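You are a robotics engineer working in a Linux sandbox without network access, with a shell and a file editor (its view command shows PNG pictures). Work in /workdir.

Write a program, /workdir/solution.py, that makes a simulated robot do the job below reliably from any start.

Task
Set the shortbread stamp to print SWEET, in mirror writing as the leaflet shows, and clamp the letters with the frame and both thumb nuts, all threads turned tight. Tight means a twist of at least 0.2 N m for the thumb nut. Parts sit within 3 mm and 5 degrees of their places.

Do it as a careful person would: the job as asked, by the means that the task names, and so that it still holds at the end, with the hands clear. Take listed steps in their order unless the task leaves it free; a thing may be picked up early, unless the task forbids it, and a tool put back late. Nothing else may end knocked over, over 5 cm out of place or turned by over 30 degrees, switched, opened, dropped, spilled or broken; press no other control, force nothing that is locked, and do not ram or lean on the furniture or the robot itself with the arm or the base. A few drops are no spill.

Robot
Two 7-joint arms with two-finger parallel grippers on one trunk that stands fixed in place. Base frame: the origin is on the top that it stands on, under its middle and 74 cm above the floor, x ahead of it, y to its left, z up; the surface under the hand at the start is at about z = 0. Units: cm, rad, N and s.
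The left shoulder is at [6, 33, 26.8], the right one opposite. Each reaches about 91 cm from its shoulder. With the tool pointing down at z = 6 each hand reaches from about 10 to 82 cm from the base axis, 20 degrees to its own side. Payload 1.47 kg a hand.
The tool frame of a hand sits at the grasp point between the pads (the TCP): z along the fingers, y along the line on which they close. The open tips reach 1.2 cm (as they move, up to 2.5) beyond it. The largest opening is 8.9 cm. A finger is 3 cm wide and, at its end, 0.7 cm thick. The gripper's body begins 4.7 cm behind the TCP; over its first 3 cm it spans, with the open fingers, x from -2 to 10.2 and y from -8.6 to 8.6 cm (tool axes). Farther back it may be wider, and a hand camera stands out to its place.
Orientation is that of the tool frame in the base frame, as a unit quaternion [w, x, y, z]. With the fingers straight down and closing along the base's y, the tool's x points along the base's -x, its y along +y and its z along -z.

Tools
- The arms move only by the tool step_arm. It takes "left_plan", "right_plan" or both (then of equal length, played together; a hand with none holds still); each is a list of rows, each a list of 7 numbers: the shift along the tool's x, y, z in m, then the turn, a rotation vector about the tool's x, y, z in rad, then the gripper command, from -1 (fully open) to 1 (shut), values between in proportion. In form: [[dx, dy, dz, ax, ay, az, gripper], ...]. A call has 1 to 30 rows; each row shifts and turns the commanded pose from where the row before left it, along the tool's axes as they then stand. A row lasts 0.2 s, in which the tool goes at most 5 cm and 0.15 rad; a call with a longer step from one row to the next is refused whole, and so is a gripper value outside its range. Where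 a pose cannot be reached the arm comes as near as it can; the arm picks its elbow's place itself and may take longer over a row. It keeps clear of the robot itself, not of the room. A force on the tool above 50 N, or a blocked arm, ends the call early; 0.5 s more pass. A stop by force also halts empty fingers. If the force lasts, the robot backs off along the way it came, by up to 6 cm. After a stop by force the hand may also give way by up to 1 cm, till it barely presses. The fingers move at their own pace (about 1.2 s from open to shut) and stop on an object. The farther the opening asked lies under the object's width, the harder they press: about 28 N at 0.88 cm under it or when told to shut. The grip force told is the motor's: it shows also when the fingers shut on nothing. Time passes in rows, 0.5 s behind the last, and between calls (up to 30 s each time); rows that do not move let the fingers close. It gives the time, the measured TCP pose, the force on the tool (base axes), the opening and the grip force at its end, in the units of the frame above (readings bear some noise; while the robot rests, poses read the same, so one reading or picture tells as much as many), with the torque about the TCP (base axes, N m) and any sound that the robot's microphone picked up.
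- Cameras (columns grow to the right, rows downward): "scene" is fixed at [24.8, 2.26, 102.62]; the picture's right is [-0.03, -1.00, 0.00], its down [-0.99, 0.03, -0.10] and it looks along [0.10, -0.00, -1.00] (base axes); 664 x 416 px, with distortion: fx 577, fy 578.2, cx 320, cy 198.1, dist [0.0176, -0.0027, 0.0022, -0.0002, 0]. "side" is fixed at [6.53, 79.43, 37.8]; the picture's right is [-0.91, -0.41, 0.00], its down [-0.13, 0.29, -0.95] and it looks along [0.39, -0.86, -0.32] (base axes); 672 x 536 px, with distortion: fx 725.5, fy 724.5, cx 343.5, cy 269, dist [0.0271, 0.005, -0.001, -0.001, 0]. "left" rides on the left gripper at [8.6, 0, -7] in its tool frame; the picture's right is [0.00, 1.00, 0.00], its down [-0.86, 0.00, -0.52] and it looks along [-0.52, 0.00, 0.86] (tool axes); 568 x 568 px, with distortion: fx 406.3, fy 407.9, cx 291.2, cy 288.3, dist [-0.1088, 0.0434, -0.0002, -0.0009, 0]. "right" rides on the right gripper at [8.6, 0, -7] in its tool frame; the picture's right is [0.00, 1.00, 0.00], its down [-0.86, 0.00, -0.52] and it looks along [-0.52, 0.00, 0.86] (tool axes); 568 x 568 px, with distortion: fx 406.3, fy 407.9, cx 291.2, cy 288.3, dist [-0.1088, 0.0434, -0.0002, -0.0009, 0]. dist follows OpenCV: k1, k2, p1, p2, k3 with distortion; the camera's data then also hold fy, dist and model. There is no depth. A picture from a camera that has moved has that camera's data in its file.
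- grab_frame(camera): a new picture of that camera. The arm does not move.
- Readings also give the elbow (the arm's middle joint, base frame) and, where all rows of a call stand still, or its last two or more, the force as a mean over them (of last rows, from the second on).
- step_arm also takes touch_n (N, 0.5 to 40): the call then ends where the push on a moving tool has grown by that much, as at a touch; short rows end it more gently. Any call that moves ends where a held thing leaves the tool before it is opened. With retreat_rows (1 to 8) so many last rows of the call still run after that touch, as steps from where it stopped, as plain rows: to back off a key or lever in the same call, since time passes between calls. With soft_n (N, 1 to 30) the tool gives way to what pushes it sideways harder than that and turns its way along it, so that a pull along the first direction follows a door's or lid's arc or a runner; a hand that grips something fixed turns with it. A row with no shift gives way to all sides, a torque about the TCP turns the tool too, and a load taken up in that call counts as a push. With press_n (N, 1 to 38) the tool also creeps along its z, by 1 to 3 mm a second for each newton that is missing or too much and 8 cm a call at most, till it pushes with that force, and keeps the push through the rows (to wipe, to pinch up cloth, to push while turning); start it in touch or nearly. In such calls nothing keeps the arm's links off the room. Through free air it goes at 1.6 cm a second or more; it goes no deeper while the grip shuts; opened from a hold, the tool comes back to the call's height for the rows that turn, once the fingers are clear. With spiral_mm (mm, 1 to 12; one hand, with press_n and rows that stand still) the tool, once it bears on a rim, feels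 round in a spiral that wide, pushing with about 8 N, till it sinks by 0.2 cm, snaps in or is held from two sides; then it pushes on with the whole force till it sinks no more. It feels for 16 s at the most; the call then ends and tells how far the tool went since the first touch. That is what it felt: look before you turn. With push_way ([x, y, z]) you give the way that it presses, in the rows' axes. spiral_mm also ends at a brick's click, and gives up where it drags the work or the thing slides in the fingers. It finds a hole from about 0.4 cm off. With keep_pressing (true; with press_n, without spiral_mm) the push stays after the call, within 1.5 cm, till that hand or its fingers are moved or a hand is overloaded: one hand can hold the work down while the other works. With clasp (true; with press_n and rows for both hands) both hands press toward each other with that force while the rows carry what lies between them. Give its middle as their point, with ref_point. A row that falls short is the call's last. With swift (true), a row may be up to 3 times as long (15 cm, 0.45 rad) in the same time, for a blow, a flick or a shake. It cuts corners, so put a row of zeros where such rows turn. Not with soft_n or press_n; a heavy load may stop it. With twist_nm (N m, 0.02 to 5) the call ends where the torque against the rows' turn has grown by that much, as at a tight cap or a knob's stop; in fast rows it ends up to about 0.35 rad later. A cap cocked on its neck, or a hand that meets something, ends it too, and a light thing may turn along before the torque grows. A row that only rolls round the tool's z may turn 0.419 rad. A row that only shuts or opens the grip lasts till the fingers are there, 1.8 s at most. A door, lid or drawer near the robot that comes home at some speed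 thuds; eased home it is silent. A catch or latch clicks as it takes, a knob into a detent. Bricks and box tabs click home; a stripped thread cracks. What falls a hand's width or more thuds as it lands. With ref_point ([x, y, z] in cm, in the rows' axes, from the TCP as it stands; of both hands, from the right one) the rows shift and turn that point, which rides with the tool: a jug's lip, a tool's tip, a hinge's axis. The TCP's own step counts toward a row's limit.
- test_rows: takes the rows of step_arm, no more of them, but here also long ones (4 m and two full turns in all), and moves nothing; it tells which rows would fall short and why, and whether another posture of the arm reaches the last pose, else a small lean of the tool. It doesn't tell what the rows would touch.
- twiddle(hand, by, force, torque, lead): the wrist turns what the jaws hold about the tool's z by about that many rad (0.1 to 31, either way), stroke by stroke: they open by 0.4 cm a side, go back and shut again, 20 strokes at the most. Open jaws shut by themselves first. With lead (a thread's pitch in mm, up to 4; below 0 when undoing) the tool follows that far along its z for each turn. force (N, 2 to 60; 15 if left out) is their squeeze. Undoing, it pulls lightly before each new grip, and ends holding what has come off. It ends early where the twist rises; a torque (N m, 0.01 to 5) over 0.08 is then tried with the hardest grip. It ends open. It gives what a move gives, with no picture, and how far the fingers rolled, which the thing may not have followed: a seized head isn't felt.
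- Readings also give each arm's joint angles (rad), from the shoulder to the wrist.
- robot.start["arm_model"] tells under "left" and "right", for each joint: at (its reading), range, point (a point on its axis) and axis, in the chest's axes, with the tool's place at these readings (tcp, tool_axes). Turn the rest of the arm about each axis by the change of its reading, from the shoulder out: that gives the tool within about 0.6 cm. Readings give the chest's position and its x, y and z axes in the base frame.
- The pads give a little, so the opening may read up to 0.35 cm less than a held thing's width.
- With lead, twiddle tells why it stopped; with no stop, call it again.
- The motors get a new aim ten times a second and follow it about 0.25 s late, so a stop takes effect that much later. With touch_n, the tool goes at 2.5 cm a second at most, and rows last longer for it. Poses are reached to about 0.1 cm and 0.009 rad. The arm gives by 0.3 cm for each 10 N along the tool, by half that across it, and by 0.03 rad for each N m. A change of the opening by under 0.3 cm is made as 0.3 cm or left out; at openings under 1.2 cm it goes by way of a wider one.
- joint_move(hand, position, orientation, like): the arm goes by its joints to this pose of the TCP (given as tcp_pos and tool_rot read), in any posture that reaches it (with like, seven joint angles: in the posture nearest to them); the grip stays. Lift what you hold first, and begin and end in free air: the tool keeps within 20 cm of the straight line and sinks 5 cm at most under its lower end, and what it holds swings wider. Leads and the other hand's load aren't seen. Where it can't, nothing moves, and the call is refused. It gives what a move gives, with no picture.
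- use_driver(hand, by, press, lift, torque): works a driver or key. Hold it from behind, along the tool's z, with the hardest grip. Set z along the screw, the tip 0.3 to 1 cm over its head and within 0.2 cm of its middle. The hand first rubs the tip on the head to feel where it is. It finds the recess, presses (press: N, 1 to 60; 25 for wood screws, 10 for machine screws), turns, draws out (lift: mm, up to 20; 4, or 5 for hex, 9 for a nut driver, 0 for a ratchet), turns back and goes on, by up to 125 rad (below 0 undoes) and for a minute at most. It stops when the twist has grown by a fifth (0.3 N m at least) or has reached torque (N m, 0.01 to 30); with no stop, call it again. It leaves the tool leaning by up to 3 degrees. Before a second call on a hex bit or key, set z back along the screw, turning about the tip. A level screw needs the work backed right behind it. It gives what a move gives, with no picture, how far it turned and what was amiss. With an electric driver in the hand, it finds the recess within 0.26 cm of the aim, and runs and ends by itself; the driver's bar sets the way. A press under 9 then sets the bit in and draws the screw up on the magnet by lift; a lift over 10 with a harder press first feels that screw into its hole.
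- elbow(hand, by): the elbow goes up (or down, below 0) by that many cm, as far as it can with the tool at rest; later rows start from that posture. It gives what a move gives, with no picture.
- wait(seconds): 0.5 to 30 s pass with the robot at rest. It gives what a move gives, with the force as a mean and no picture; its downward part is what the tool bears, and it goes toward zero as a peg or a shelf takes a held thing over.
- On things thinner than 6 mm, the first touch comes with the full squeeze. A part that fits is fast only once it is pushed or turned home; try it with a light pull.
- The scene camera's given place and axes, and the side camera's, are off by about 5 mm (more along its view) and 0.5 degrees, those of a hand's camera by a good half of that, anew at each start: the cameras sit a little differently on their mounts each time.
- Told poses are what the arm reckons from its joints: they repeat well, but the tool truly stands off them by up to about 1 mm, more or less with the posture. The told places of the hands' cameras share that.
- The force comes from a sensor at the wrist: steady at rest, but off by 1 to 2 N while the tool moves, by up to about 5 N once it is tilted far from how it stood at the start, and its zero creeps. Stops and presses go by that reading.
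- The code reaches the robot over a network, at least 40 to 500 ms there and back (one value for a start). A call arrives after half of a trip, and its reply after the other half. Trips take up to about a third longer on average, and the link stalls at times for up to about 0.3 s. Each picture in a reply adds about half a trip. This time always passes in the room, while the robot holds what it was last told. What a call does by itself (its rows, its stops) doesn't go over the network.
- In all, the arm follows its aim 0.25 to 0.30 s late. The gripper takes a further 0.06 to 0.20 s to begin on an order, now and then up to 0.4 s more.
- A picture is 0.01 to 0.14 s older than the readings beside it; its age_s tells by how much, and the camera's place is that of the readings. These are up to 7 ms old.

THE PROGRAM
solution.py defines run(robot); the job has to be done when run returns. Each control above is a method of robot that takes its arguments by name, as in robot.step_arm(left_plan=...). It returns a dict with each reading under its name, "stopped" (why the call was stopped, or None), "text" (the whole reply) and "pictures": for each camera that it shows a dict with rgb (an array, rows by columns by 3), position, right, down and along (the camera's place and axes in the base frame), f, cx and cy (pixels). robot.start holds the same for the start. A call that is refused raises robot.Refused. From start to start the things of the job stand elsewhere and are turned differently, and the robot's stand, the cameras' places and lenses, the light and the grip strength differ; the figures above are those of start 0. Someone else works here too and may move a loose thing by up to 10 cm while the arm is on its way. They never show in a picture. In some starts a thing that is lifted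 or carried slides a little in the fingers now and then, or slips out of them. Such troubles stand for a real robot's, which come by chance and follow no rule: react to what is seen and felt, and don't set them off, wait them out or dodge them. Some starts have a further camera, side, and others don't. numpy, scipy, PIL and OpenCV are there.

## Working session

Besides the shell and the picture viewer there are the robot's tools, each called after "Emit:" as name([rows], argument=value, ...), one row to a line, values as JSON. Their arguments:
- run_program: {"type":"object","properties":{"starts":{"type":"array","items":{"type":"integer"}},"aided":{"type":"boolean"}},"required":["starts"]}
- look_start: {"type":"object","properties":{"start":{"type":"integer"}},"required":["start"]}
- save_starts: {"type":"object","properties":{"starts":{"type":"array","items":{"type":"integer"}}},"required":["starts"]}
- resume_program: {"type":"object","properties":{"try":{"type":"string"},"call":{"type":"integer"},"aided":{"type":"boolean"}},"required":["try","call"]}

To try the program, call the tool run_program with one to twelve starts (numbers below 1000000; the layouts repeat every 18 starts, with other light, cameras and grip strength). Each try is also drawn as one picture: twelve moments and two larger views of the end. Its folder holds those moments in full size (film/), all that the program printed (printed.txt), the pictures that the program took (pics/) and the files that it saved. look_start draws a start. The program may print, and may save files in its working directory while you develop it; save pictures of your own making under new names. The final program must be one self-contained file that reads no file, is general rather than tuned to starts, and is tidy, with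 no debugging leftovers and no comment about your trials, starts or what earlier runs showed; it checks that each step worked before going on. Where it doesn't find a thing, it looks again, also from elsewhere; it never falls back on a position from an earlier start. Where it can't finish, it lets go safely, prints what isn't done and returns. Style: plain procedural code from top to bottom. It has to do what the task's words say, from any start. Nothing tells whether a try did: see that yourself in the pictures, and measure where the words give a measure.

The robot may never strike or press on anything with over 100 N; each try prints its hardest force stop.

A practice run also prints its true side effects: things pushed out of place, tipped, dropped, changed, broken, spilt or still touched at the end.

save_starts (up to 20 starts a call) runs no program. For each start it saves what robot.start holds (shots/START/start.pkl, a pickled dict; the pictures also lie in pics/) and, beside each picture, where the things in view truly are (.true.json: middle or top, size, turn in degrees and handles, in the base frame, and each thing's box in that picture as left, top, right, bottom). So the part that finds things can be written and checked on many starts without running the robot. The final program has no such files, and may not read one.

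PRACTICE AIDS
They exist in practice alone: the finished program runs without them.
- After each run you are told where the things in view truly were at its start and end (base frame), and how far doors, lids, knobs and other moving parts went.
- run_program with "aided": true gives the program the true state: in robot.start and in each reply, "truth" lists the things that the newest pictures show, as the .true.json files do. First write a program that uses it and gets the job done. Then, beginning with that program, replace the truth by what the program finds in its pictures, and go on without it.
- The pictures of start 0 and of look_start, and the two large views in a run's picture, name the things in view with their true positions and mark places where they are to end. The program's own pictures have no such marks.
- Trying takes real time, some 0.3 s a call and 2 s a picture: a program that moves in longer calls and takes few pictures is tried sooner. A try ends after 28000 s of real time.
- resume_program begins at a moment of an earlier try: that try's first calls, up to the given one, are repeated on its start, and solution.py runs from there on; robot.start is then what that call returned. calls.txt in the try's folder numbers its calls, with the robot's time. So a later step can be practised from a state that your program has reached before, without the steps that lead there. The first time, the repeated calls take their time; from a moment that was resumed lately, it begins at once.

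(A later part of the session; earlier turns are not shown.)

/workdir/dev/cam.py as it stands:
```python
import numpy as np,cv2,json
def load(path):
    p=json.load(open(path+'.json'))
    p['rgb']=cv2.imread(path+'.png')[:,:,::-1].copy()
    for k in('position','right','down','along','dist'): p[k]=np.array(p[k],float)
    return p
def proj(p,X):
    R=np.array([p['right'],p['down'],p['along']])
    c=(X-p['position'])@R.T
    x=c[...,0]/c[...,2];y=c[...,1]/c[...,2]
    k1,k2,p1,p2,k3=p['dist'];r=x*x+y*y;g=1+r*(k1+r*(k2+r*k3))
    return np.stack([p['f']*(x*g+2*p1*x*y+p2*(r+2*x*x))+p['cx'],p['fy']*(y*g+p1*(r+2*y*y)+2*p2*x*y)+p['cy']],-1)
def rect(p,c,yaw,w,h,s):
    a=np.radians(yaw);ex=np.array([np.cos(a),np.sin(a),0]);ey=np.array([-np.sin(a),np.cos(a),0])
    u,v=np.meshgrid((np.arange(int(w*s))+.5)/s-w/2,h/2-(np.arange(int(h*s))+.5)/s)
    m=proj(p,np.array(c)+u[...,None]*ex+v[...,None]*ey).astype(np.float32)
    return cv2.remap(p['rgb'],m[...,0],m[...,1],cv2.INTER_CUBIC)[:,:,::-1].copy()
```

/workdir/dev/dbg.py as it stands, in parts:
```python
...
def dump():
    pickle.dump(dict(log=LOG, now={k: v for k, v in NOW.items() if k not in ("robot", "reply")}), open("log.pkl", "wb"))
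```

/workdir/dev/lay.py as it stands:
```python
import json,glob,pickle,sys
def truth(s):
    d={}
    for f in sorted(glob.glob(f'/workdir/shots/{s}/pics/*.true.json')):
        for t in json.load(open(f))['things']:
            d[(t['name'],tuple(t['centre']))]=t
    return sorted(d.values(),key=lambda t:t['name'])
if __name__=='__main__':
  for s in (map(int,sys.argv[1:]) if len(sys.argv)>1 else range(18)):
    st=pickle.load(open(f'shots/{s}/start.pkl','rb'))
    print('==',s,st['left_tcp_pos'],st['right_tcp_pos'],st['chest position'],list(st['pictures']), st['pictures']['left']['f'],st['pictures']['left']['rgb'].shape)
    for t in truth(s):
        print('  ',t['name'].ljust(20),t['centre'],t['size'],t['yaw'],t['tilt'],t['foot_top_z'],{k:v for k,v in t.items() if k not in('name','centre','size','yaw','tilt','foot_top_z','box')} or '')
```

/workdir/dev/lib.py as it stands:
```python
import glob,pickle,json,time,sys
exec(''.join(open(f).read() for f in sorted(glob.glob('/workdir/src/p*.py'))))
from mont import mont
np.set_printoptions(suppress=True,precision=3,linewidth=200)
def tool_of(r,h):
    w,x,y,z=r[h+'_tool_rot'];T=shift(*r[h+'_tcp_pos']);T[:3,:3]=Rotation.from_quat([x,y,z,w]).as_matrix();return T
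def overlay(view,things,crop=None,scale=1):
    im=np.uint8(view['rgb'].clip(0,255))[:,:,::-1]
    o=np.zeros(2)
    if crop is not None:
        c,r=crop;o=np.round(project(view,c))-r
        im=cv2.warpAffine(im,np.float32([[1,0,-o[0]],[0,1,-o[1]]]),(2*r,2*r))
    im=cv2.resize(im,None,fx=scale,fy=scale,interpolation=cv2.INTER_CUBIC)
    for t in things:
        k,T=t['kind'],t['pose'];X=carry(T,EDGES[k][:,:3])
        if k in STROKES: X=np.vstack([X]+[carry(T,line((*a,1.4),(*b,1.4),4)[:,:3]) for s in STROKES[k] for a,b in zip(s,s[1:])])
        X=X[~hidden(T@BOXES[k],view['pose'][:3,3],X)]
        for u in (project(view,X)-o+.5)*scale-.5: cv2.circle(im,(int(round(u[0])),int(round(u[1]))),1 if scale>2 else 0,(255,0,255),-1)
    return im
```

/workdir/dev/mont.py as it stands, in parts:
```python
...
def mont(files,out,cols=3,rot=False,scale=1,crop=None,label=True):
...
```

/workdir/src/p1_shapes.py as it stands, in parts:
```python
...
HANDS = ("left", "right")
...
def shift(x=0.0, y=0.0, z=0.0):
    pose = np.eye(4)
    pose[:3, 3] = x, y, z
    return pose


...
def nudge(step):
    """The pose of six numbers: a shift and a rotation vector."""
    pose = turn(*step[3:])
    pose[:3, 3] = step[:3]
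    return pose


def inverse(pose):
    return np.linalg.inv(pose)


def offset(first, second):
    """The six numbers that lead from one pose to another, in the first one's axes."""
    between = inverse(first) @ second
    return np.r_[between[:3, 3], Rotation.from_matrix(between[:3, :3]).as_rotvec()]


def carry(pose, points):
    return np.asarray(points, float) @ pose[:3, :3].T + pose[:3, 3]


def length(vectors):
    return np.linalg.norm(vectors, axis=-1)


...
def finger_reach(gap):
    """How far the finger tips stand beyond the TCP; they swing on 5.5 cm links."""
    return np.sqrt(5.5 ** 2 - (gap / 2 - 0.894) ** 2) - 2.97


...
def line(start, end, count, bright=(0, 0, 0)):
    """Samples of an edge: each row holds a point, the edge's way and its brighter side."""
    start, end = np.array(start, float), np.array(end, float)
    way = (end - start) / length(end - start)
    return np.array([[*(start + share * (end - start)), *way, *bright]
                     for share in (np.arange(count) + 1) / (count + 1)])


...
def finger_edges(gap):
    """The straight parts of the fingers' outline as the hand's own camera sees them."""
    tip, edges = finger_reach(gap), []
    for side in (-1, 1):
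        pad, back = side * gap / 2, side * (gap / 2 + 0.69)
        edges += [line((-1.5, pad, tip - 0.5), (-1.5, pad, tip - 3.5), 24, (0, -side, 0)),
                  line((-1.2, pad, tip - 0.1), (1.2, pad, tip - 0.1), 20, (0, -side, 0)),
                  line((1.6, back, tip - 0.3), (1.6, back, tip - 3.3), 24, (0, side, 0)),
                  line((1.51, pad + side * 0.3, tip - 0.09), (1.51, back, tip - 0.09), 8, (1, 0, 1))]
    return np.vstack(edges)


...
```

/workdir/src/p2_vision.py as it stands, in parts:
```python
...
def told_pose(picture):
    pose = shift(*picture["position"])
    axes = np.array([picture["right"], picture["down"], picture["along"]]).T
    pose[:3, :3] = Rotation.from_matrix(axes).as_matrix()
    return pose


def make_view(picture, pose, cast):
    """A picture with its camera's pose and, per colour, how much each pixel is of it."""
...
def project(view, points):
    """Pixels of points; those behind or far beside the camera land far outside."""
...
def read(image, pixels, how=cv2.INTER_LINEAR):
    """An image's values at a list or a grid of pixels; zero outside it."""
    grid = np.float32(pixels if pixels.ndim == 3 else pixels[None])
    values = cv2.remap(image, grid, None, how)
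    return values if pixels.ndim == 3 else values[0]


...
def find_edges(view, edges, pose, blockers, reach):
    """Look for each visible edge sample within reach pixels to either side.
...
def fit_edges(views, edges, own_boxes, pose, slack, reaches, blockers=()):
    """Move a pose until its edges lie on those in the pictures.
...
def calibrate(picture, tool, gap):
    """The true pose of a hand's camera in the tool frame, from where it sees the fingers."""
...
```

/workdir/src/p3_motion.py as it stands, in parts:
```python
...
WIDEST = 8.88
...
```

```bash
cd /workdir && cat dev/t1.py dev/mont.py; python dev/lay.py 0 2; ls runs; ls runs/007_start360; python - <<'E'
import pickle
d=pickle.load(open('/workdir/runs/007_start360/log.pkl','rb'))
print(len(d['log']), d['now'].keys())
for t in d['now']['start']['truth']: print(t)
E
```

```text
from lib import *
C=[];RR=[];ims=[]
for f in sorted(glob.glob('/workdir/shots/*/start.pkl')):
    s=pickle.load(open(f,'rb'))
    for h in HANDS:
        T=tool_of(s,h);g=s[h+'_finger_gap'];m,sh=calibrate(s['pictures'][h],T,g);told=inverse(T)@told_pose(s['pictures'][h])
        C.append(np.r_[m[:3,3]-told[:3,3],np.degrees(offset(told,m)[3:]),sh])
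        v=make_view(s['pictures'][h],m,(0,0));E=finger_edges(g)
        r=[find_edges(v,E[i:i+1],np.eye(4),(),3) for i in range(len(E))]
        RR.append([x[0][0] if len(x[0]) and x[1][0] else np.nan for x in r])
        if sh<0.6 or abs(C[-1][5])>1:
            print(f,h,C[-1]);im=s['pictures'][h]['rgb'][:,:,::-1].copy()
            for u in project(v,E[:,:3]): cv2.circle(im,tuple(np.round(u).astype(int).tolist()),0,(255,0,255))
            ims.append(im[320:])
C=np.array(C);print('mean',C.mean(0),'\nstd',C.std(0),'min share',np.sort(C[:,6])[:8],np.abs(C).max(0))
print(np.nanmedian(RR,0).round(1));print(np.nanstd(RR,0).round(1))
if ims: mont(ims[:4],'m1.png',cols=2,scale=1.5)
import cv2,numpy as np,sys
def mont(files,out,cols=3,rot=False,scale=1,crop=None,label=True):
    ims=[]
    for f in files:
        im=cv2.imread(f) if isinstance(f,str) else f
        if crop: im=im[crop[1]:crop[3],crop[0]:crop[2]]
        if rot: im=im[::-1,::-1].copy()
        im=cv2.resize(im,None,fx=scale,fy=scale,interpolation=cv2.INTER_CUBIC if scale>=1 else cv2.INTER_AREA)
        if label and isinstance(f,str): cv2.putText(im,f.split('/')[-1][:-4],(5,16),0,0.5,(0,0,255),1)
        ims.append(im)
    h=max(i.shape[0] for i in ims);w=max(i.shape[1] for i in ims)
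    ims=[cv2.copyMakeBorder(i,0,h-i.shape[0],0,w-i.shape[1],cv2.BORDER_CONSTANT) for i in ims]
    while len(ims)%cols: ims.append(np.zeros_like(ims[0]))
    cv2.imwrite(out,np.vstack([np.hstack(ims[i:i+cols]) for i in range(0,len(ims),cols)]))
== 0 [44.41, 13.04, 26.33] [36.19, -14.92, 35.75] [0.02, 0.02, 26.81] ['scene', 'right', 'left', 'side'] 406.3 (568, 568, 3)
   blue letter tile     [45.6, 14.6, 2.2] [1.6, 2.4, 2.8] -26.0 0 [0.8, 3.6] 
   green letter tile    [35.1, 11.6, 0.8] [1.6, 2.4, 2.8] -12.0 90 [0.0, 1.6] 
   letter frame         [50.0, -22.4, 2.3] [19.0, 4.4, 0.5] -90.0 0 [2.0, 2.5] 
   orange letter tile   [41.2, 28.1, 2.2] [1.6, 2.4, 2.8] -90.0 0 [0.8, 3.6] 
   purple letter tile   [49.7, 22.6, 2.2] [1.6, 2.4, 2.8] 0.0 0 [0.8, 3.6] 
   red letter tile      [32.5, 11.2, 1.4] [1.6, 2.4, 2.8] -153.0 0 [0.0, 2.8] 
   stamp block          [47.1, -1.6, 2.8] [19.0, 5.0, 3.9] -97.0 0 [0.8, 4.7] 
   stamp leaflet        [63.4, -0.9, 13.3] [42.0, 19.3, 26.5] -90.0 0 [0.0, 26.5] 
   teal work board      [45.7, -0.9, 1.0] [66.0, 16.0, 2.0] -90.0 0 [0.0, 2.0] 
   thumb nut            [42.0, -22.8, 1.4] [2.6, 2.4, 1.1] 29.0 0 [0.8, 1.9] 
   thumb nut            [35.9, -30.9, 0.6] [2.6, 2.4, 1.1] -123.0 0 [0.0, 1.1] 
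   yellow letter tile   [42.7, 34.6, 1.4] [1.6, 2.4, 2.8] 113.0 0 [0.0, 2.8] 
   yellow letter tile   [38.6, 22.3, 2.2] [1.6, 2.4, 2.8] -153.0 0 [0.8, 3.6] 
== 2 [39.71, 32.16, 26.74] [44.99, -11.07, 26.93] [-0.01, 0.02, 26.79] ['scene', 'right', 'left', 'side'] 406.3 (568, 568, 3)
   blue letter tile     [35.8, 29.3, 1.4] [1.6, 2.4, 2.8] -16.0 0 [0.0, 2.8] 
   green letter tile    [46.0, 48.2, 1.4] [1.6, 2.4, 2.8] -89.0 0 [0.0, 2.8] 
   letter frame         [49.5, -11.5, 2.3] [19.0, 4.4, 0.5] -90.0 0 [2.0, 2.5] 
   orange letter tile   [40.8, 39.0, 2.2] [1.6, 2.4, 2.8] -90.0 0 [0.8, 3.6] 
   purple letter tile   [49.3, 33.5, 2.2] [1.6, 2.4, 2.8] 0.0 0 [0.8, 3.6] 
   red letter tile      [31.3, 11.3, 1.4] [1.6, 2.4, 2.8] 121.0 0 [0.0, 2.8] 
   stamp block          [42.3, 10.0, 2.8] [19.0, 5.0, 3.9] -90.0 0 [0.8, 4.7] 
   stamp leaflet        [62.9, 10.0, 13.3] [42.0, 19.3, 26.5] -90.0 0 [0.0, 26.5] 
   teal work board      [45.3, 10.0, 1.0] [66.0, 16.0, 2.0] -90.0 0 [0.0, 2.0] 
   thumb nut            [41.8, -4.5, 1.4] [2.6, 2.4, 1.1] -115.0 0 [0.8, 1.9] 
   thumb nut            [38.4, -24.2, 1.0] [2.6, 2.4, 1.1] 22.0 20 [-0.1, 2.0] 
   yellow letter tile   [44.4, 35.5, 2.2] [1.6, 2.4, 2.8] 6.0 0 [0.8, 3.6] 
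   yellow letter tile   [51.0, 37.8, 2.2] [1.6, 2.4, 2.8] -110.0 0 [0.8, 3.6] 
002_start14
003_start0
004_start2
005_start2
007_start360
007_start361
007_start363
007_start367
007_start369
007_start370
007_start371
007_start373
007_start374
007_start375
007_start376
007_start377
calls.txt
film
film.png
log.pkl
pics
printed.txt
solution.py
9 dict_keys(['arms', 'chest', 'things', 'held', 'gap', 'aim', 'told mount', 'mount', 'cast', 'board', 'truth', 'scene', 'start'])
{'name': 'stamp block', 'centre': [47.1, -1.6, 2.8], 'size': [19.0, 5.0, 3.9], 'yaw': -97.0, 'tilt': 0, 'foot_top_z': [0.8, 4.7]}
{'name': 'red letter tile', 'centre': [32.5, 11.2, 1.4], 'size': [1.6, 2.4, 2.8], 'yaw': -153.0, 'tilt': 0, 'foot_top_z': [0.0, 2.8]}
{'name': 'blue letter tile', 'centre': [45.6, 14.6, 2.2], 'size': [1.6, 2.4, 2.8], 'yaw': -26.0, 'tilt': 0, 'foot_top_z': [0.8, 3.6]}
{'name': 'yellow letter tile', 'centre': [42.7, 34.6, 1.4], 'size': [1.6, 2.4, 2.8], 'yaw': 113.0, 'tilt': 0, 'foot_top_z': [0.0, 2.8]}
{'name': 'yellow letter tile', 'centre': [38.6, 22.3, 2.2], 'size': [1.6, 2.4, 2.8], 'yaw': -153.0, 'tilt': 0, 'foot_top_z': [0.8, 3.6]}
{'name': 'green letter tile', 'centre': [35.1, 11.6, 0.8], 'size': [1.6, 2.4, 2.8], 'yaw': -12.0, 'tilt': 90, 'foot_top_z': [0.0, 1.6]}
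{'name': 'letter frame', 'centre': [50.0, -22.4, 2.3], 'size': [19.0, 4.4, 0.5], 'yaw': -90.0, 'tilt': 0, 'foot_top_z': [2.0, 2.5]}
{'name': 'thumb nut', 'centre': [42.0, -22.8, 1.4], 'size': [2.6, 2.4, 1.1], 'yaw': 29.0, 'tilt': 0, 'foot_top_z': [0.8, 1.9]}
{'name': 'thumb nut', 'centre': [35.9, -30.9, 0.6], 'size': [2.6, 2.4, 1.1], 'yaw': -123.0, 'tilt': 0, 'foot_top_z': [0.0, 1.1]}
{'name': 'purple letter tile', 'centre': [49.7, 22.6, 2.2], 'size': [1.6, 2.4, 2.8], 'yaw': 0.0, 'tilt': 0, 'foot_top_z': [0.8, 3.6]}
{'name': 'stamp leaflet', 'centre': [63.4, -0.9, 13.3], 'size': [42.0, 19.3, 26.5], 'yaw': -90.0, 'tilt': 0, 'foot_top_z': [0.0, 26.5]}
{'name': 'teal work board', 'centre': [45.7, -0.9, 1.0], 'size': [66.0, 16.0, 2.0], 'yaw': -90.0, 'tilt': 0, 'foot_top_z': [0.0, 2.0]}
{'name': 'orange letter tile', 'centre': [41.2, 28.1, 2.2], 'size': [1.6, 2.4, 2.8], 'yaw': -90.0, 'tilt': 0, 'foot_top_z': [0.8, 3.6]}
```

View /workdir/start0/pics/000_scene.png

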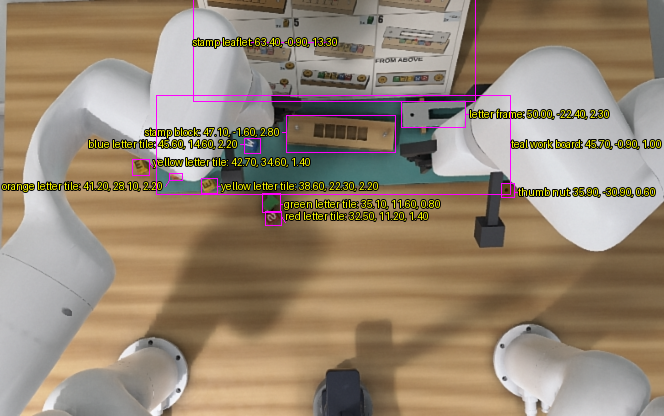

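```bash
cd /workdir/dev && cat > d7.py <<'E'
from lib import *
STARTS=[360,361,363,367,369,370,371,373,374,375,376,377]
def load(s):
    return pickle.load(open(f'/workdir/runs/007_start{s}/log.pkl','rb'))
E
python - <<'E'
import sys; sys.path.insert(0,'/workdir/dev')
from d7 import *
d=load(375)
ims=[l['picture']['rgb'][:,:,::-1] for l in d['log']]
ims=[ims[0],ims[3]]+ims[4:]+[d['now']['scene']['rgb'][:,50:618,::-1]]
mont(ims,'/workdir/dev/m1.png',cols=4,scale=0.8)
E
```

```text
(no output)
```

View /workdir/dev/m1.png

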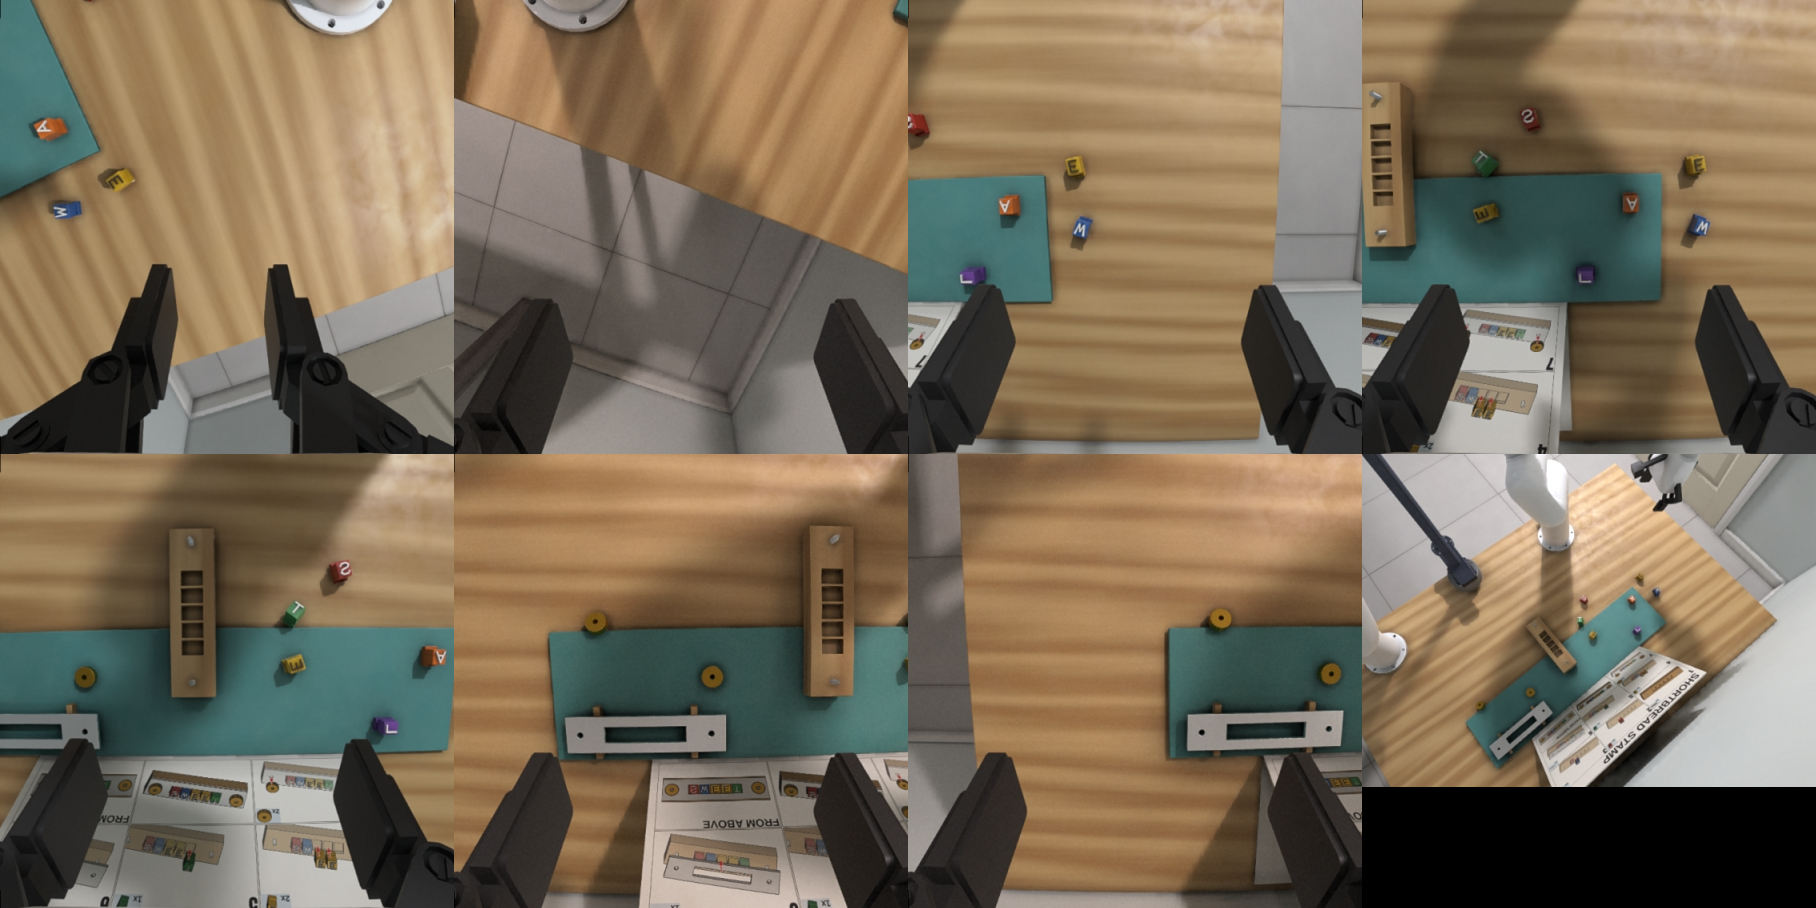

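```bash
cd /workdir/dev && python - <<'E'
from d7 import *
ims=[]
for s in (375,360):
  d=load(s)
  for i in (0,1):
    l=d['log'][i];im=l['picture']['rgb'][:,:,::-1].astype(np.float32)
    im=np.uint8(255*(im/255)**0.55)
    ims.append(im[310:568,0:284] if i else im[310:568,130:414])
mont(ims,'/workdir/dev/m1.png',cols=2,scale=2.5)
E
```

```text
(no output)
```

View /workdir/dev/m1.png

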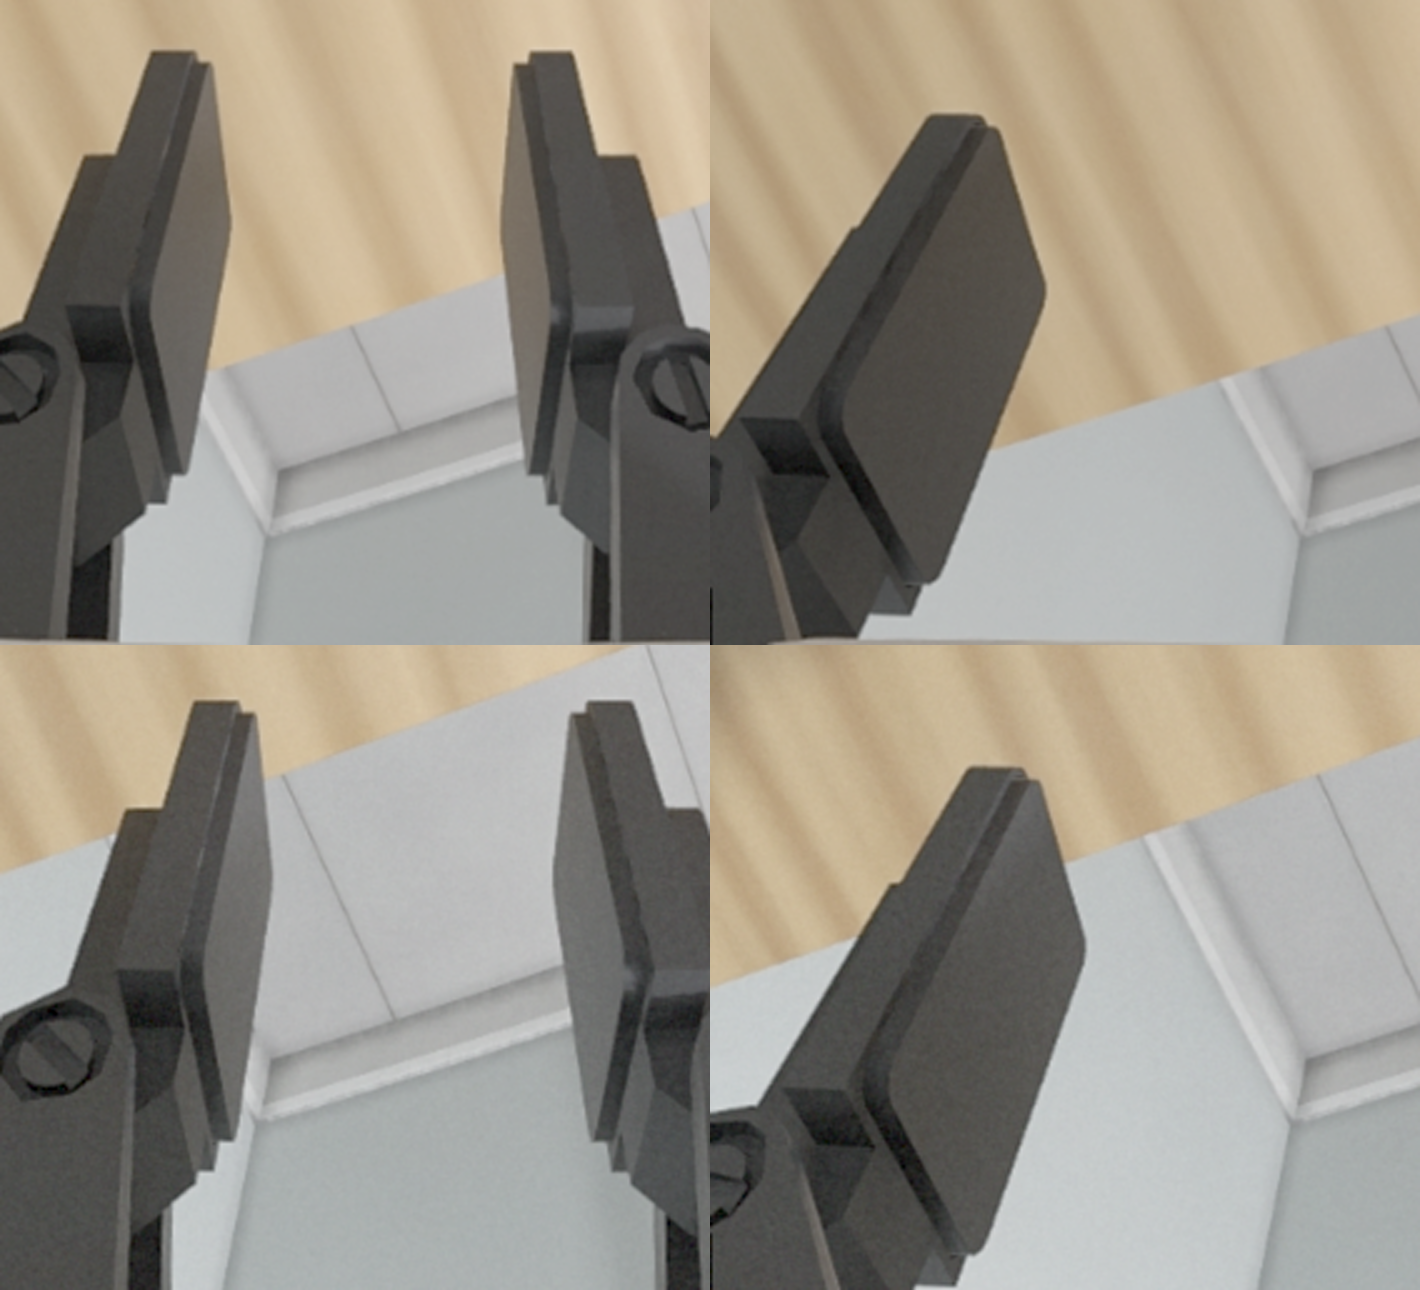

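```bash
cd /workdir/dev && cat > t2.py <<'E'
from d7 import *
from scipy.optimize import least_squares
P0=dict(padx=1.5,pady=0.0,padz=0.1,platex=1.56,back=0.69,inset=0.105,ribx=0.9,riby=1.35)
def fe(gap,P):
    tip, edges = finger_reach(gap), []
    for side in (-1, 1):
        pad, back, rib = side * (gap / 2+P['pady']), side * (gap / 2 + P['back']), side*(gap/2+P['riby'])
        edges += [line((-P['padx'], pad, tip - 0.5), (-P['padx'], pad, tip - 3.5), 24, (0, -side, 0)),
                  line((-1.2, pad, tip - P['padz']), (1.2, pad, tip - P['padz']), 20, (0, -side, 0)),
                  line((P['platex'], back, tip - 0.3), (P['platex'], back, tip - 1.5), 12, (0, side, 0)),
                  line((P['ribx'], rib, tip - 1.4), (P['ribx'], rib, tip - 2.9), 14, (0, side, 0)),
                  line((1.6-P['inset'], side*(gap/2+0.3), tip - P['inset']), (1.6-P['inset'], back-side*.05, tip - P['inset']), 8, (1, 0, 1))]
    return np.vstack(edges)
def cal(pics,gaps,told,P):
    views=[make_view(p,np.eye(4),(0,0)) for p in pics]
    Es=[]
    for g in gaps:
        e=fe(g,P);Es.append(np.hstack([carry(inverse(told), e[:, :3]),e[:, 3:6] @ told[:3, :3], e[:, 6:] @ told[:3, :3]]))
    slack = (0.5, 0.5, 0.5, 0.008, 0.015, 0.02)
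    fits = [fit_edges(views[:1], Es[0], (), shift(x, y), slack, (16, 8, 4, 2, 2)) for x, y in itertools.product((-0.4, 0, 0.4), repeat=2)]
    pose,share,_=max(fits,key=lambda f:f[1])
    return pose,share,views,Es
if __name__=='__main__':
  data=[]
  for s in STARTS:
    d=load(s)
    for h,i in (('left',0),('right',2)):
        L=d['log'][i:i+2];told=d['now']['told mount'][h];gaps=[l['reply'][h+'_finger_gap'] for l in L]
        pose,share,views,Es=cal([l['picture'] for l in L],gaps,told,P0)
        obs=[]
        for v,E,g in zip(views,Es,gaps):
            p2,sh2,_=fit_edges([v],E,(),pose,(0.5, 0.5, 0.5, 0.008, 0.015, 0.02),(6,3,2))
            px=project(v,carry(p2,E[:,:3]));al=project(v,carry(p2,E[:,:3]+.01*E[:,3:6]))-px;al/=length(al)[:,None];ac=al[:,::-1]*(-1,1)
            r=[find_edges(v,E[k:k+1],p2,(),3) for k in range(len(E))]
            m=np.array([x[0][0] if len(x[0]) and x[1][0] else np.nan for x in r])
            obs.append((g,{k:v[k] for k in('back','dist','focal','centre')},px+m[:,None]*ac,ac))
        print(s,h,round(share,2),round(sh2,2),gaps,offset(np.eye(4),inverse(pose))*(1,1,1,57,57,57))
        data.append((told,pose,obs))
  pickle.dump(data,open('fing.pkl','wb'))
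E
python t2.py
```

```text
360 left 1.0 0.77 [3.63, 8.85] [-0.026  0.075  0.082 -0.049 -0.296 -0.036]
360 right 0.97 0.77 [3.6, 8.88] [-0.02  -0.173 -0.084 -0.029 -0.08  -0.14 ]
361 left 1.0 0.79 [3.64, 8.88] [-0.156  0.167 -0.245 -0.115  0.042  0.077]
361 right 1.0 0.71 [3.61, 8.88] [ 0.12   0.034  0.133  0.011  0.153 -0.074]
363 left 0.99 0.82 [3.6, 8.87] [ 0.113  0.181  0.046 -0.129 -0.397 -0.039]
363 right 1.0 0.76 [3.6, 8.83] [-0.241 -0.191 -0.058 -0.063 -0.135  0.004]
367 left 1.0 0.74 [3.6, 8.88] [ 0.092  0.126  0.145 -0.1   -0.024 -0.096]
367 right 1.0 0.72 [3.6, 8.88] [-0.183  0.094  0.119 -0.047  0.05   0.066]
369 left 1.0 0.72 [3.6, 8.88] [-0.136  0.139  0.052 -0.123 -0.067  0.214]
369 right 0.91 0.71 [3.6, 8.88] [-0.319  0.375  0.415 -0.022 -0.019 -0.075]
370 left 1.0 0.81 [3.58, 8.9] [-0.363  0.201 -0.196 -0.13   0.146  0.119]
370 right 1.0 0.7 [3.58, 8.83] [-0.247  0.008  0.04  -0.142 -0.194 -0.412]
371 left 0.85 0.78 [3.67, 8.88] [-0.223  0.104  0.288 -0.025  0.13  -0.013]
371 right 1.0 0.71 [3.64, 8.88] [-0.176 -0.292  0.076 -0.066 -0.192  0.042]
373 left 1.0 0.77 [3.56, 8.87] [ 0.162 -0.086 -0.091 -0.152  0.099 -0.493]
373 right 0.99 0.75 [3.6, 8.84] [ 0.153  0.043  0.319 -0.111 -0.056  0.109]
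374 left 0.99 0.73 [3.56, 8.88] [-0.062 -0.086  0.426 -0.047  0.104  0.195]
374 right 1.0 0.74 [3.56, 8.88] [ 0.023 -0.055  0.087 -0.116 -0.243 -0.392]
375 left 0.97 0.82 [3.6, 8.83] [ 0.409  0.107 -0.339 -0.145  0.327 -0.269]
375 right 0.92 0.72 [3.55, 8.88] [-0.335 -0.208  0.596 -0.009 -0.227 -0.188]
376 left 0.99 0.82 [3.56, 8.83] [ 0.153 -0.062 -0.209 -0.09  -0.072 -0.334]
376 right 0.99 0.7 [3.59, 8.88] [ 0.018 -0.168  0.189 -0.11  -0.056  0.165]
377 left 1.0 0.77 [3.6, 8.88] [-0.296  0.078 -0.306 -0.062  0.156  0.147]
377 right 1.0 0.74 [3.6, 8.88] [-0.154 -0.015  0.594 -0.043 -0.042 -0.14 ]
```

```bash
cd /workdir/dev && cat > t3.py <<'E'
from t2 import *
data=pickle.load(open('fing.pkl','rb'))
keys=list(P0)
def res(x,show=False):
    P=dict(zip(keys,x));dz,dg=x[len(keys):len(keys)+2];R=[];M=[[],[]]
    for i,(told,pose,obs) in enumerate(data):
        c=x[len(keys)+2+6*i:][:6];m=told@nudge(c)
        R.append(c/np.array([.23,.23,.23,.003,.003,.003]))
        for j,(g,v,px,ac) in enumerate(obs):
            E=fe((3.6,8.88+dg)[j],P);E[:,2]+=dz*j
            r=((project(v,carry(inverse(m),E[:,:3]))-px)*ac).sum(1);M[j].append(r)
            r=np.nan_to_num(r)/0.5
            R.append(np.sign(r)*np.sqrt(np.log1p(r*r)))
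    R.append([(P['padx']-1.5)/.02,(P['padz']-.1)/.001])
    if show:
        for j in (0,1): print(np.nanmedian(M[j],0).round(1)[:78],np.nanstd(M[j],0).mean())
    return np.concatenate(R)
x0=np.r_[list(P0.values()),0,0,np.concatenate([offset(np.eye(4),inverse(d[1])) for d in data])]
r=least_squares(res,x0,max_nfev=12,x_scale='jac');x=r.x
print(dict(zip(keys,x.round(3))),x[len(keys):len(keys)+2]);res(x,True)
C=x[len(keys)+2:].reshape(-1,6)*(1,1,1,57.3,57.3,57.3);print(C.mean(0),C.std(0))
E
time python t3.py
```

```text
{'padx': np.float64(1.491), 'pady': np.float64(0.013), 'padz': np.float64(0.1), 'platex': np.float64(1.581), 'back': np.float64(0.709), 'inset': np.float64(0.115), 'ribx': np.float64(0.768), 'riby': np.float64(1.411)} [-0.003  0.012]
[ 0.  -0.1 -0.   0.  -0.  -0.1 -0.  -0.1 -0.1 -0.  -0.  -0.  -0.   0.   0.   0.1 -0.  -0.   0.  -0.1 -0.   0.   0.  -0.   0.2  0.1  0.2  0.1  0.1  0.1  0.1  0.2 -0.1  0.2  0.2  0.1  0.1  0.2  0.1
  0.   0.1  0.1 -0.   0.1 -0.  -0.  -0.  -0.  -0.  -0.1 -0.1 -0.1 -0.  -0.1 -0.   0.   0.   0.   0.1  0.1 -0.  -0.1 -0.   0.  -0.  -0.  -0.  -0.1 -0.2 -0.1  0.   0.   0.   0.   0.   0.   0.   0.1] 0.4473693601328564
[-0.1 -0.1 -0.1 -0.  -0.1 -0.  -0.  -0.   0.  -0.  -0.   0.  -0.   0.   0.  -0.   0.   0.   0.  -0.   0.   0.   0.   0.  -0.  -0.1 -0.  -0.   0.   0.   0.  -0.   0.  -0.  -0.1 -0.1 -0.1 -0.1 -0.1
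 -0.1 -0.1 -0.1 -0.1 -0.1 -0.   0.  -0.   0.1  0.1  0.  -0.  -0.   0.  -0.  -0.1 -0.1  0.2  0.2  0.1  0.   0.1  0.1  0.   0.1  0.  -0.  -0.  -0.1 -0.1 -0.1  0.1  0.1  0.1  0.   0.  -0.  -0.  -0.1] 0.22907475102917674
[-0.07   0.037 -0.029  0.022 -0.045 -0.062] [0.191 0.148 0.269 0.167 0.153 0.184]
real	1m1.656s
user	1m4.422s
sys	0m0.132s
```

```bash
cd /workdir && python - <<'E'
import re
p='src/p1_shapes.py';s=open(p).read()
old=s[s.index('        pad, back = side * gap / 2'):s.index('    return np.vstack(edges)\n\n\nPOCKET_X')]
new='''        pad, back, rib = (side * (gap / 2 + out) for out in (0.015, 0.71, 1.41))
        edges += [line((-1.5, pad, tip - 0.5), (-1.5, pad, tip - 3.5), 24, (0, -side, 0)),
                  line((-1.2, pad, tip - 0.1), (1.2, pad, tip - 0.1), 20, (0, -side, 0)),
                  line((1.58, back, tip - 0.3), (1.58, back, tip - 1.5), 12, (0, side, 0)),
                  line((0.77, rib, tip - 1.4), (0.77, rib, tip - 2.9), 14, (0, side, 0)),
                  line((1.48, pad + side * 0.3, tip - 0.115),
                       (1.48, pad + side * 0.65, tip - 0.115), 8, (1, 0, 1))]
'''
open(p,'w').write(s.replace(old,new))
p='src/p2_vision.py';s=open(p).read()
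s=s.replace("slack = (0.5, 0.5, 0.5, 0.008, 0.015, 0.02)","slack = (0.5, 0.5, 0.5, 0.005, 0.005, 0.005)")
open(p,'w').write(s)
E
cd dev && cat >> t3.py <<'E'
pickle.dump(x[len(keys)+2:].reshape(-1,6),open('fingC.pkl','wb'))
E
python t3.py >/dev/null; python - <<'E'
from d7 import *
C=pickle.load(open('fingC.pkl','rb'));k=0
for s in STARTS:
    d=load(s)
    for h in HANDS:
        told=d['now']['told mount'][h];ref=told@nudge(C[k]);k+=1;out=[]
        pics=[d['now']['start']['pictures'][h]]+[l['picture'] for l in d['log'] if l['hand']==h and l['reply'][h+'_finger_gap']>8]
        for p in pics:
            m,sh=calibrate(p,told_pose(p)@inverse(told),WIDEST)
            e=carry(m@inverse(ref),(0,0,3.))-(0,0,3)
            out.append(f"{sh:.2f} {length(e):.3f} {length(offset(m,ref)[3:])*57.3:.2f}")
        print(s,h,' | '.join(out))
E
```

```text
360 left 0.97 0.099 0.13 | 1.00 0.006 0.16 | 0.99 0.006 0.16 | 0.92 0.007 0.17 | 1.00 0.007 0.11
360 right 1.00 0.047 0.07 | 0.99 0.008 0.03 | 0.94 0.012 0.10 | 0.97 0.010 0.05
361 left 1.00 0.012 0.23 | 1.00 0.011 0.23 | 0.99 0.010 0.23 | 1.00 0.012 0.22 | 0.95 0.011 0.21 | 0.99 0.012 0.25
361 right 0.97 0.028 0.07 | 0.99 0.026 0.10 | 0.97 0.026 0.09
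363 left 0.94 0.053 0.24 | 1.00 0.007 0.21 | 0.99 0.008 0.21 | 1.00 0.008 0.22 | 0.97 0.012 0.24
363 right 0.96 0.072 0.09 | 0.99 0.012 0.03 | 1.00 0.012 0.05 | 0.95 0.011 0.04
367 left 1.00 0.028 0.04 | 1.00 0.029 0.04 | 0.97 0.030 0.01 | 1.00 0.031 0.03 | 0.96 0.031 0.04
367 right 1.00 0.051 0.25 | 0.99 0.008 0.19 | 1.00 0.009 0.20 | 0.96 0.009 0.19
369 left 0.99 0.035 0.09 | 1.00 0.031 0.11 | 1.00 0.029 0.12 | 1.00 0.031 0.14 | 0.98 0.032 0.14
369 right 0.95 0.012 0.24 | 0.97 0.012 0.23 | 1.00 0.011 0.22 | 0.92 0.013 0.26
370 left 0.94 0.026 0.12 | 1.00 0.027 0.06 | 1.00 0.030 0.07 | 1.00 0.027 0.08 | 0.94 0.030 0.07 | 0.97 0.028 0.08
370 right 1.00 0.069 0.05 | 0.98 0.009 0.02 | 1.00 0.008 0.07
371 left 0.99 0.019 0.23 | 1.00 0.020 0.25 | 1.00 0.017 0.26 | 1.00 0.016 0.27 | 0.97 0.016 0.23
371 right 0.99 0.015 0.33 | 0.98 0.018 0.32 | 1.00 0.017 0.33 | 0.91 0.017 0.32
373 left 0.99 0.066 0.15 | 1.00 0.031 0.14 | 1.00 0.031 0.16 | 1.00 0.033 0.15 | 0.99 0.034 0.15
373 right 0.97 0.057 0.25 | 0.97 0.009 0.19 | 0.99 0.009 0.19 | 0.95 0.007 0.18
374 left 0.95 0.068 0.52 | 1.00 0.030 0.13 | 0.99 0.032 0.18 | 1.00 0.031 0.12 | 0.99 0.030 0.17 | 0.99 0.029 0.16
374 right 0.98 0.042 0.14 | 1.00 0.035 0.16 | 0.97 0.034 0.17
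375 left 0.99 0.074 0.21 | 1.00 0.017 0.18 | 0.98 0.020 0.21 | 0.98 0.020 0.18 | 0.96 0.019 0.20
375 right 1.00 0.040 0.16 | 0.98 0.034 0.12 | 0.99 0.032 0.14 | 0.93 0.035 0.18
376 left 1.00 0.105 0.24 | 1.00 0.035 0.22 | 1.00 0.037 0.25 | 0.98 0.037 0.25 | 0.98 0.037 0.27
376 right 1.00 0.038 0.18 | 0.98 0.035 0.19 | 1.00 0.034 0.18 | 0.97 0.035 0.25
377 left 1.00 0.019 0.17 | 1.00 0.011 0.15 | 1.00 0.013 0.14 | 1.00 0.011 0.14
377 right 0.99 0.036 0.12 | 1.00 0.031 0.13 | 0.98 0.030 0.14 | 0.99 0.033 0.13 | 0.98 0.030 0.16
```

```bash
cd /workdir/dev && python - <<'E'
from d7 import *
C=pickle.load(open('fingC.pkl','rb'));k=0
for s in STARTS:
    d=load(s)
    for h in HANDS:
        told=d['now']['told mount'][h];ref=told@nudge(C[k]);k+=1;out=[]
        pics=[(d['now']['start']['pictures'][h],8.88)]+[(l['picture'],l['reply'][h+'_finger_gap']) for l in d['log'] if l['hand']==h][:3]
        for p,g in pics:
            v=make_view(p,ref,(0,0));E=finger_edges(8.88 if g>8 else 3.6);o=[]
            for half in (E[:len(E)//2],E[len(E)//2:]):
                T,sh,_=fit_edges([v],half,(),np.eye(4),(1e-4,.5,.5,1e-5,1e-5,1e-5),(6,3,2))
                o.append(T[1:3,3])
            o=np.array(o)
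            out.append(f"read {g:.2f} dgap {o[1,0]-o[0,0]:+.3f} y {o[:,0].mean():+.3f} z {o[:,1].mean():+.3f}")
        print(s,h[0],' | '.join(out))
E
```

```text
360 l read 8.88 dgap +0.070 y -0.002 z -0.023 | read 3.63 dgap +0.049 y -0.006 z -0.007 | read 8.85 dgap +0.005 y -0.002 z +0.000 | read 8.85 dgap +0.007 y -0.002 z +0.002
360 r read 8.88 dgap +0.036 y -0.000 z -0.010 | read 3.60 dgap +0.016 y -0.001 z -0.006 | read 8.88 dgap +0.012 y +0.000 z +0.003 | read 8.88 dgap +0.011 y +0.001 z -0.002
361 l read 8.88 dgap +0.008 y +0.001 z -0.002 | read 3.64 dgap +0.020 y -0.001 z +0.002 | read 8.88 dgap +0.007 y -0.000 z -0.001 | read 8.88 dgap +0.008 y -0.001 z +0.001
361 r read 8.88 dgap +0.018 y -0.000 z -0.005 | read 3.61 dgap -0.008 y -0.000 z +0.008 | read 8.88 dgap +0.016 y +0.000 z -0.003 | read 8.88 dgap +0.017 y +0.000 z -0.003
363 l read 8.88 dgap +0.035 y +0.001 z -0.019 | read 3.60 dgap +0.018 y -0.003 z -0.006 | read 8.87 dgap +0.006 y +0.000 z +0.001 | read 8.87 dgap +0.008 y +0.001 z +0.000
363 r read 8.88 dgap +0.048 y -0.000 z -0.015 | read 3.60 dgap +0.002 y -0.000 z -0.002 | read 8.83 dgap +0.008 y +0.001 z -0.001 | read 8.83 dgap +0.010 y -0.001 z +0.003
367 l read 8.88 dgap +0.019 y +0.003 z -0.006 | read 3.60 dgap -0.017 y -0.000 z +0.023 | read 8.88 dgap +0.019 y +0.000 z -0.006 | read 8.88 dgap +0.023 y +0.001 z -0.004
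367 r read 8.88 dgap +0.040 y +0.002 z -0.012 | read 3.60 dgap +0.018 y -0.000 z -0.003 | read 8.88 dgap +0.006 y +0.001 z +0.001 | read 8.88 dgap +0.005 y +0.000 z -0.001
369 l read 8.88 dgap +0.023 y +0.002 z -0.005 | read 3.60 dgap -0.019 y -0.001 z +0.022 | read 8.88 dgap +0.020 y +0.001 z -0.006 | read 8.88 dgap +0.020 y +0.000 z -0.002
369 r read 8.88 dgap +0.009 y -0.000 z -0.002 | read 3.60 dgap +0.008 y -0.001 z +0.008 | read 8.88 dgap +0.012 y +0.001 z -0.002 | read 8.88 dgap +0.010 y +0.002 z -0.000
370 l read 8.88 dgap +0.018 y +0.002 z -0.003 | read 3.58 dgap -0.018 y -0.001 z +0.018 | read 8.90 dgap +0.018 y +0.000 z -0.006 | read 8.90 dgap +0.020 y +0.001 z -0.004
370 r read 8.88 dgap +0.046 y -0.000 z -0.016 | read 3.58 dgap +0.006 y +0.000 z -0.003 | read 8.83 dgap +0.009 y +0.000 z +0.003 | read 8.83 dgap +0.007 y -0.002 z +0.003
371 l read 8.88 dgap +0.006 y +0.001 z +0.000 | read 3.67 dgap +0.060 y +0.001 z -0.002 | read 8.88 dgap +0.009 y -0.001 z -0.000 | read 8.88 dgap +0.006 y +0.003 z -0.001
371 r read 8.88 dgap +0.012 y +0.000 z -0.001 | read 3.64 dgap +0.033 y -0.001 z +0.003 | read 8.88 dgap +0.005 y -0.000 z -0.001 | read 8.88 dgap +0.005 y -0.000 z -0.001
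373 l read 8.88 dgap +0.042 y -0.001 z -0.014 | read 3.56 dgap -0.021 y -0.001 z +0.020 | read 8.87 dgap +0.018 y +0.000 z -0.007 | read 8.87 dgap +0.020 y -0.000 z -0.002
373 r read 8.88 dgap +0.041 y +0.001 z -0.017 | read 3.60 dgap +0.020 y -0.001 z -0.004 | read 8.84 dgap +0.005 y +0.001 z -0.001 | read 8.84 dgap +0.007 y +0.000 z -0.001
374 l read 8.88 dgap +0.026 y +0.000 z +0.078 | read 3.56 dgap -0.044 y -0.004 z +0.026 | read 8.88 dgap +0.025 y -0.002 z -0.005 | read 8.88 dgap +0.028 y -0.001 z +0.006
374 r read 8.88 dgap +0.023 y -0.001 z -0.010 | read 3.56 dgap -0.043 y -0.003 z +0.015 | read 8.88 dgap +0.020 y -0.000 z -0.005 | read 8.88 dgap +0.019 y -0.000 z -0.004
375 l read 8.88 dgap +0.048 y +0.002 z -0.018 | read 3.60 dgap +0.003 y -0.000 z +0.003 | read 8.83 dgap +0.013 y -0.000 z +0.000 | read 8.83 dgap +0.013 y +0.000 z -0.002
375 r read 8.88 dgap +0.025 y +0.000 z -0.008 | read 3.55 dgap -0.027 y -0.002 z +0.018 | read 8.88 dgap +0.021 y +0.001 z -0.006 | read 8.88 dgap +0.020 y +0.000 z -0.006
376 l read 8.88 dgap +0.066 y +0.003 z -0.023 | read 3.56 dgap -0.012 y -0.001 z +0.007 | read 8.83 dgap +0.020 y -0.000 z -0.001 | read 8.83 dgap +0.021 y +0.001 z +0.004
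376 r read 8.88 dgap +0.023 y -0.000 z -0.005 | read 3.59 dgap -0.021 y -0.001 z +0.015 | read 8.88 dgap +0.020 y -0.000 z -0.005 | read 8.88 dgap +0.019 y +0.000 z -0.006
377 l read 8.88 dgap +0.015 y +0.000 z -0.006 | read 3.60 dgap +0.008 y -0.001 z +0.006 | read 8.88 dgap +0.009 y +0.000 z -0.002 | read 8.88 dgap +0.008 y +0.000 z -0.006
377 r read 8.88 dgap +0.024 y +0.000 z -0.006 | read 3.60 dgap -0.017 y -0.001 z +0.015 | read 8.88 dgap +0.020 y +0.000 z -0.005 | read 8.88 dgap +0.020 y +0.000 z -0.004
```

```bash
cd /workdir/dev && cat tdim.py | head -40; python - <<'E'
from lib import *
P=pickle.load(open('/workdir/runs/005_start2/pics.pkl','rb'))
for i,p in enumerate(P): print(i,p['tag'],p['read']['left_tcp_pos'],p['read']['left_finger_gap'],p['read']['right_tcp_pos'],p['cam'].keys() if i==0 else '')
print([(t['name'],t['centre'],t['yaw']) for t in P[-1]['truth']])
E
```

```text
from fit0 import *
from cam import rect
from mont import mont
P=pickle.load(open('/workdir/runs/005_start2/pics.pkl','rb'))
c=np.r_[-0.053,0.389,-0.277,np.radians([0.22,0.15,-0.21])]
V=[cam(p,c,1) for p in P if p['tag']=='tile']
print([ (t['centre'],t['yaw']) for p in V[:3] for t in p['truth'] if 'red' in t['name']])
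ims=[]
for vs,(x,y,z),yaw in((V[0:3],(24.0,4.6,0),122),(V[3:6],(35.8,29.3,0),-16),(V[6:9],(44.4,35.5,.8),6),(V[9:12],(46,48.2,0),-89),(V[6:9],(40.8,39,.8),-90),(V[6:9],(49.3,33.5,.8),0)):
    for v in vs[:2]:
        im=rect(v,[x,y,z+2.8],yaw,3,3,100)
        for k in range(0,300,50): im[k,::4]=255;im[::4,k]=255
        ims.append(im)
mont(ims[::2]+ims[1::2],'m1.png',cols=6)Traceback (most recent call last):
  File "<stdin>", line 3, in <module>
AttributeError: 'str' object has no attribute 'keys'
```

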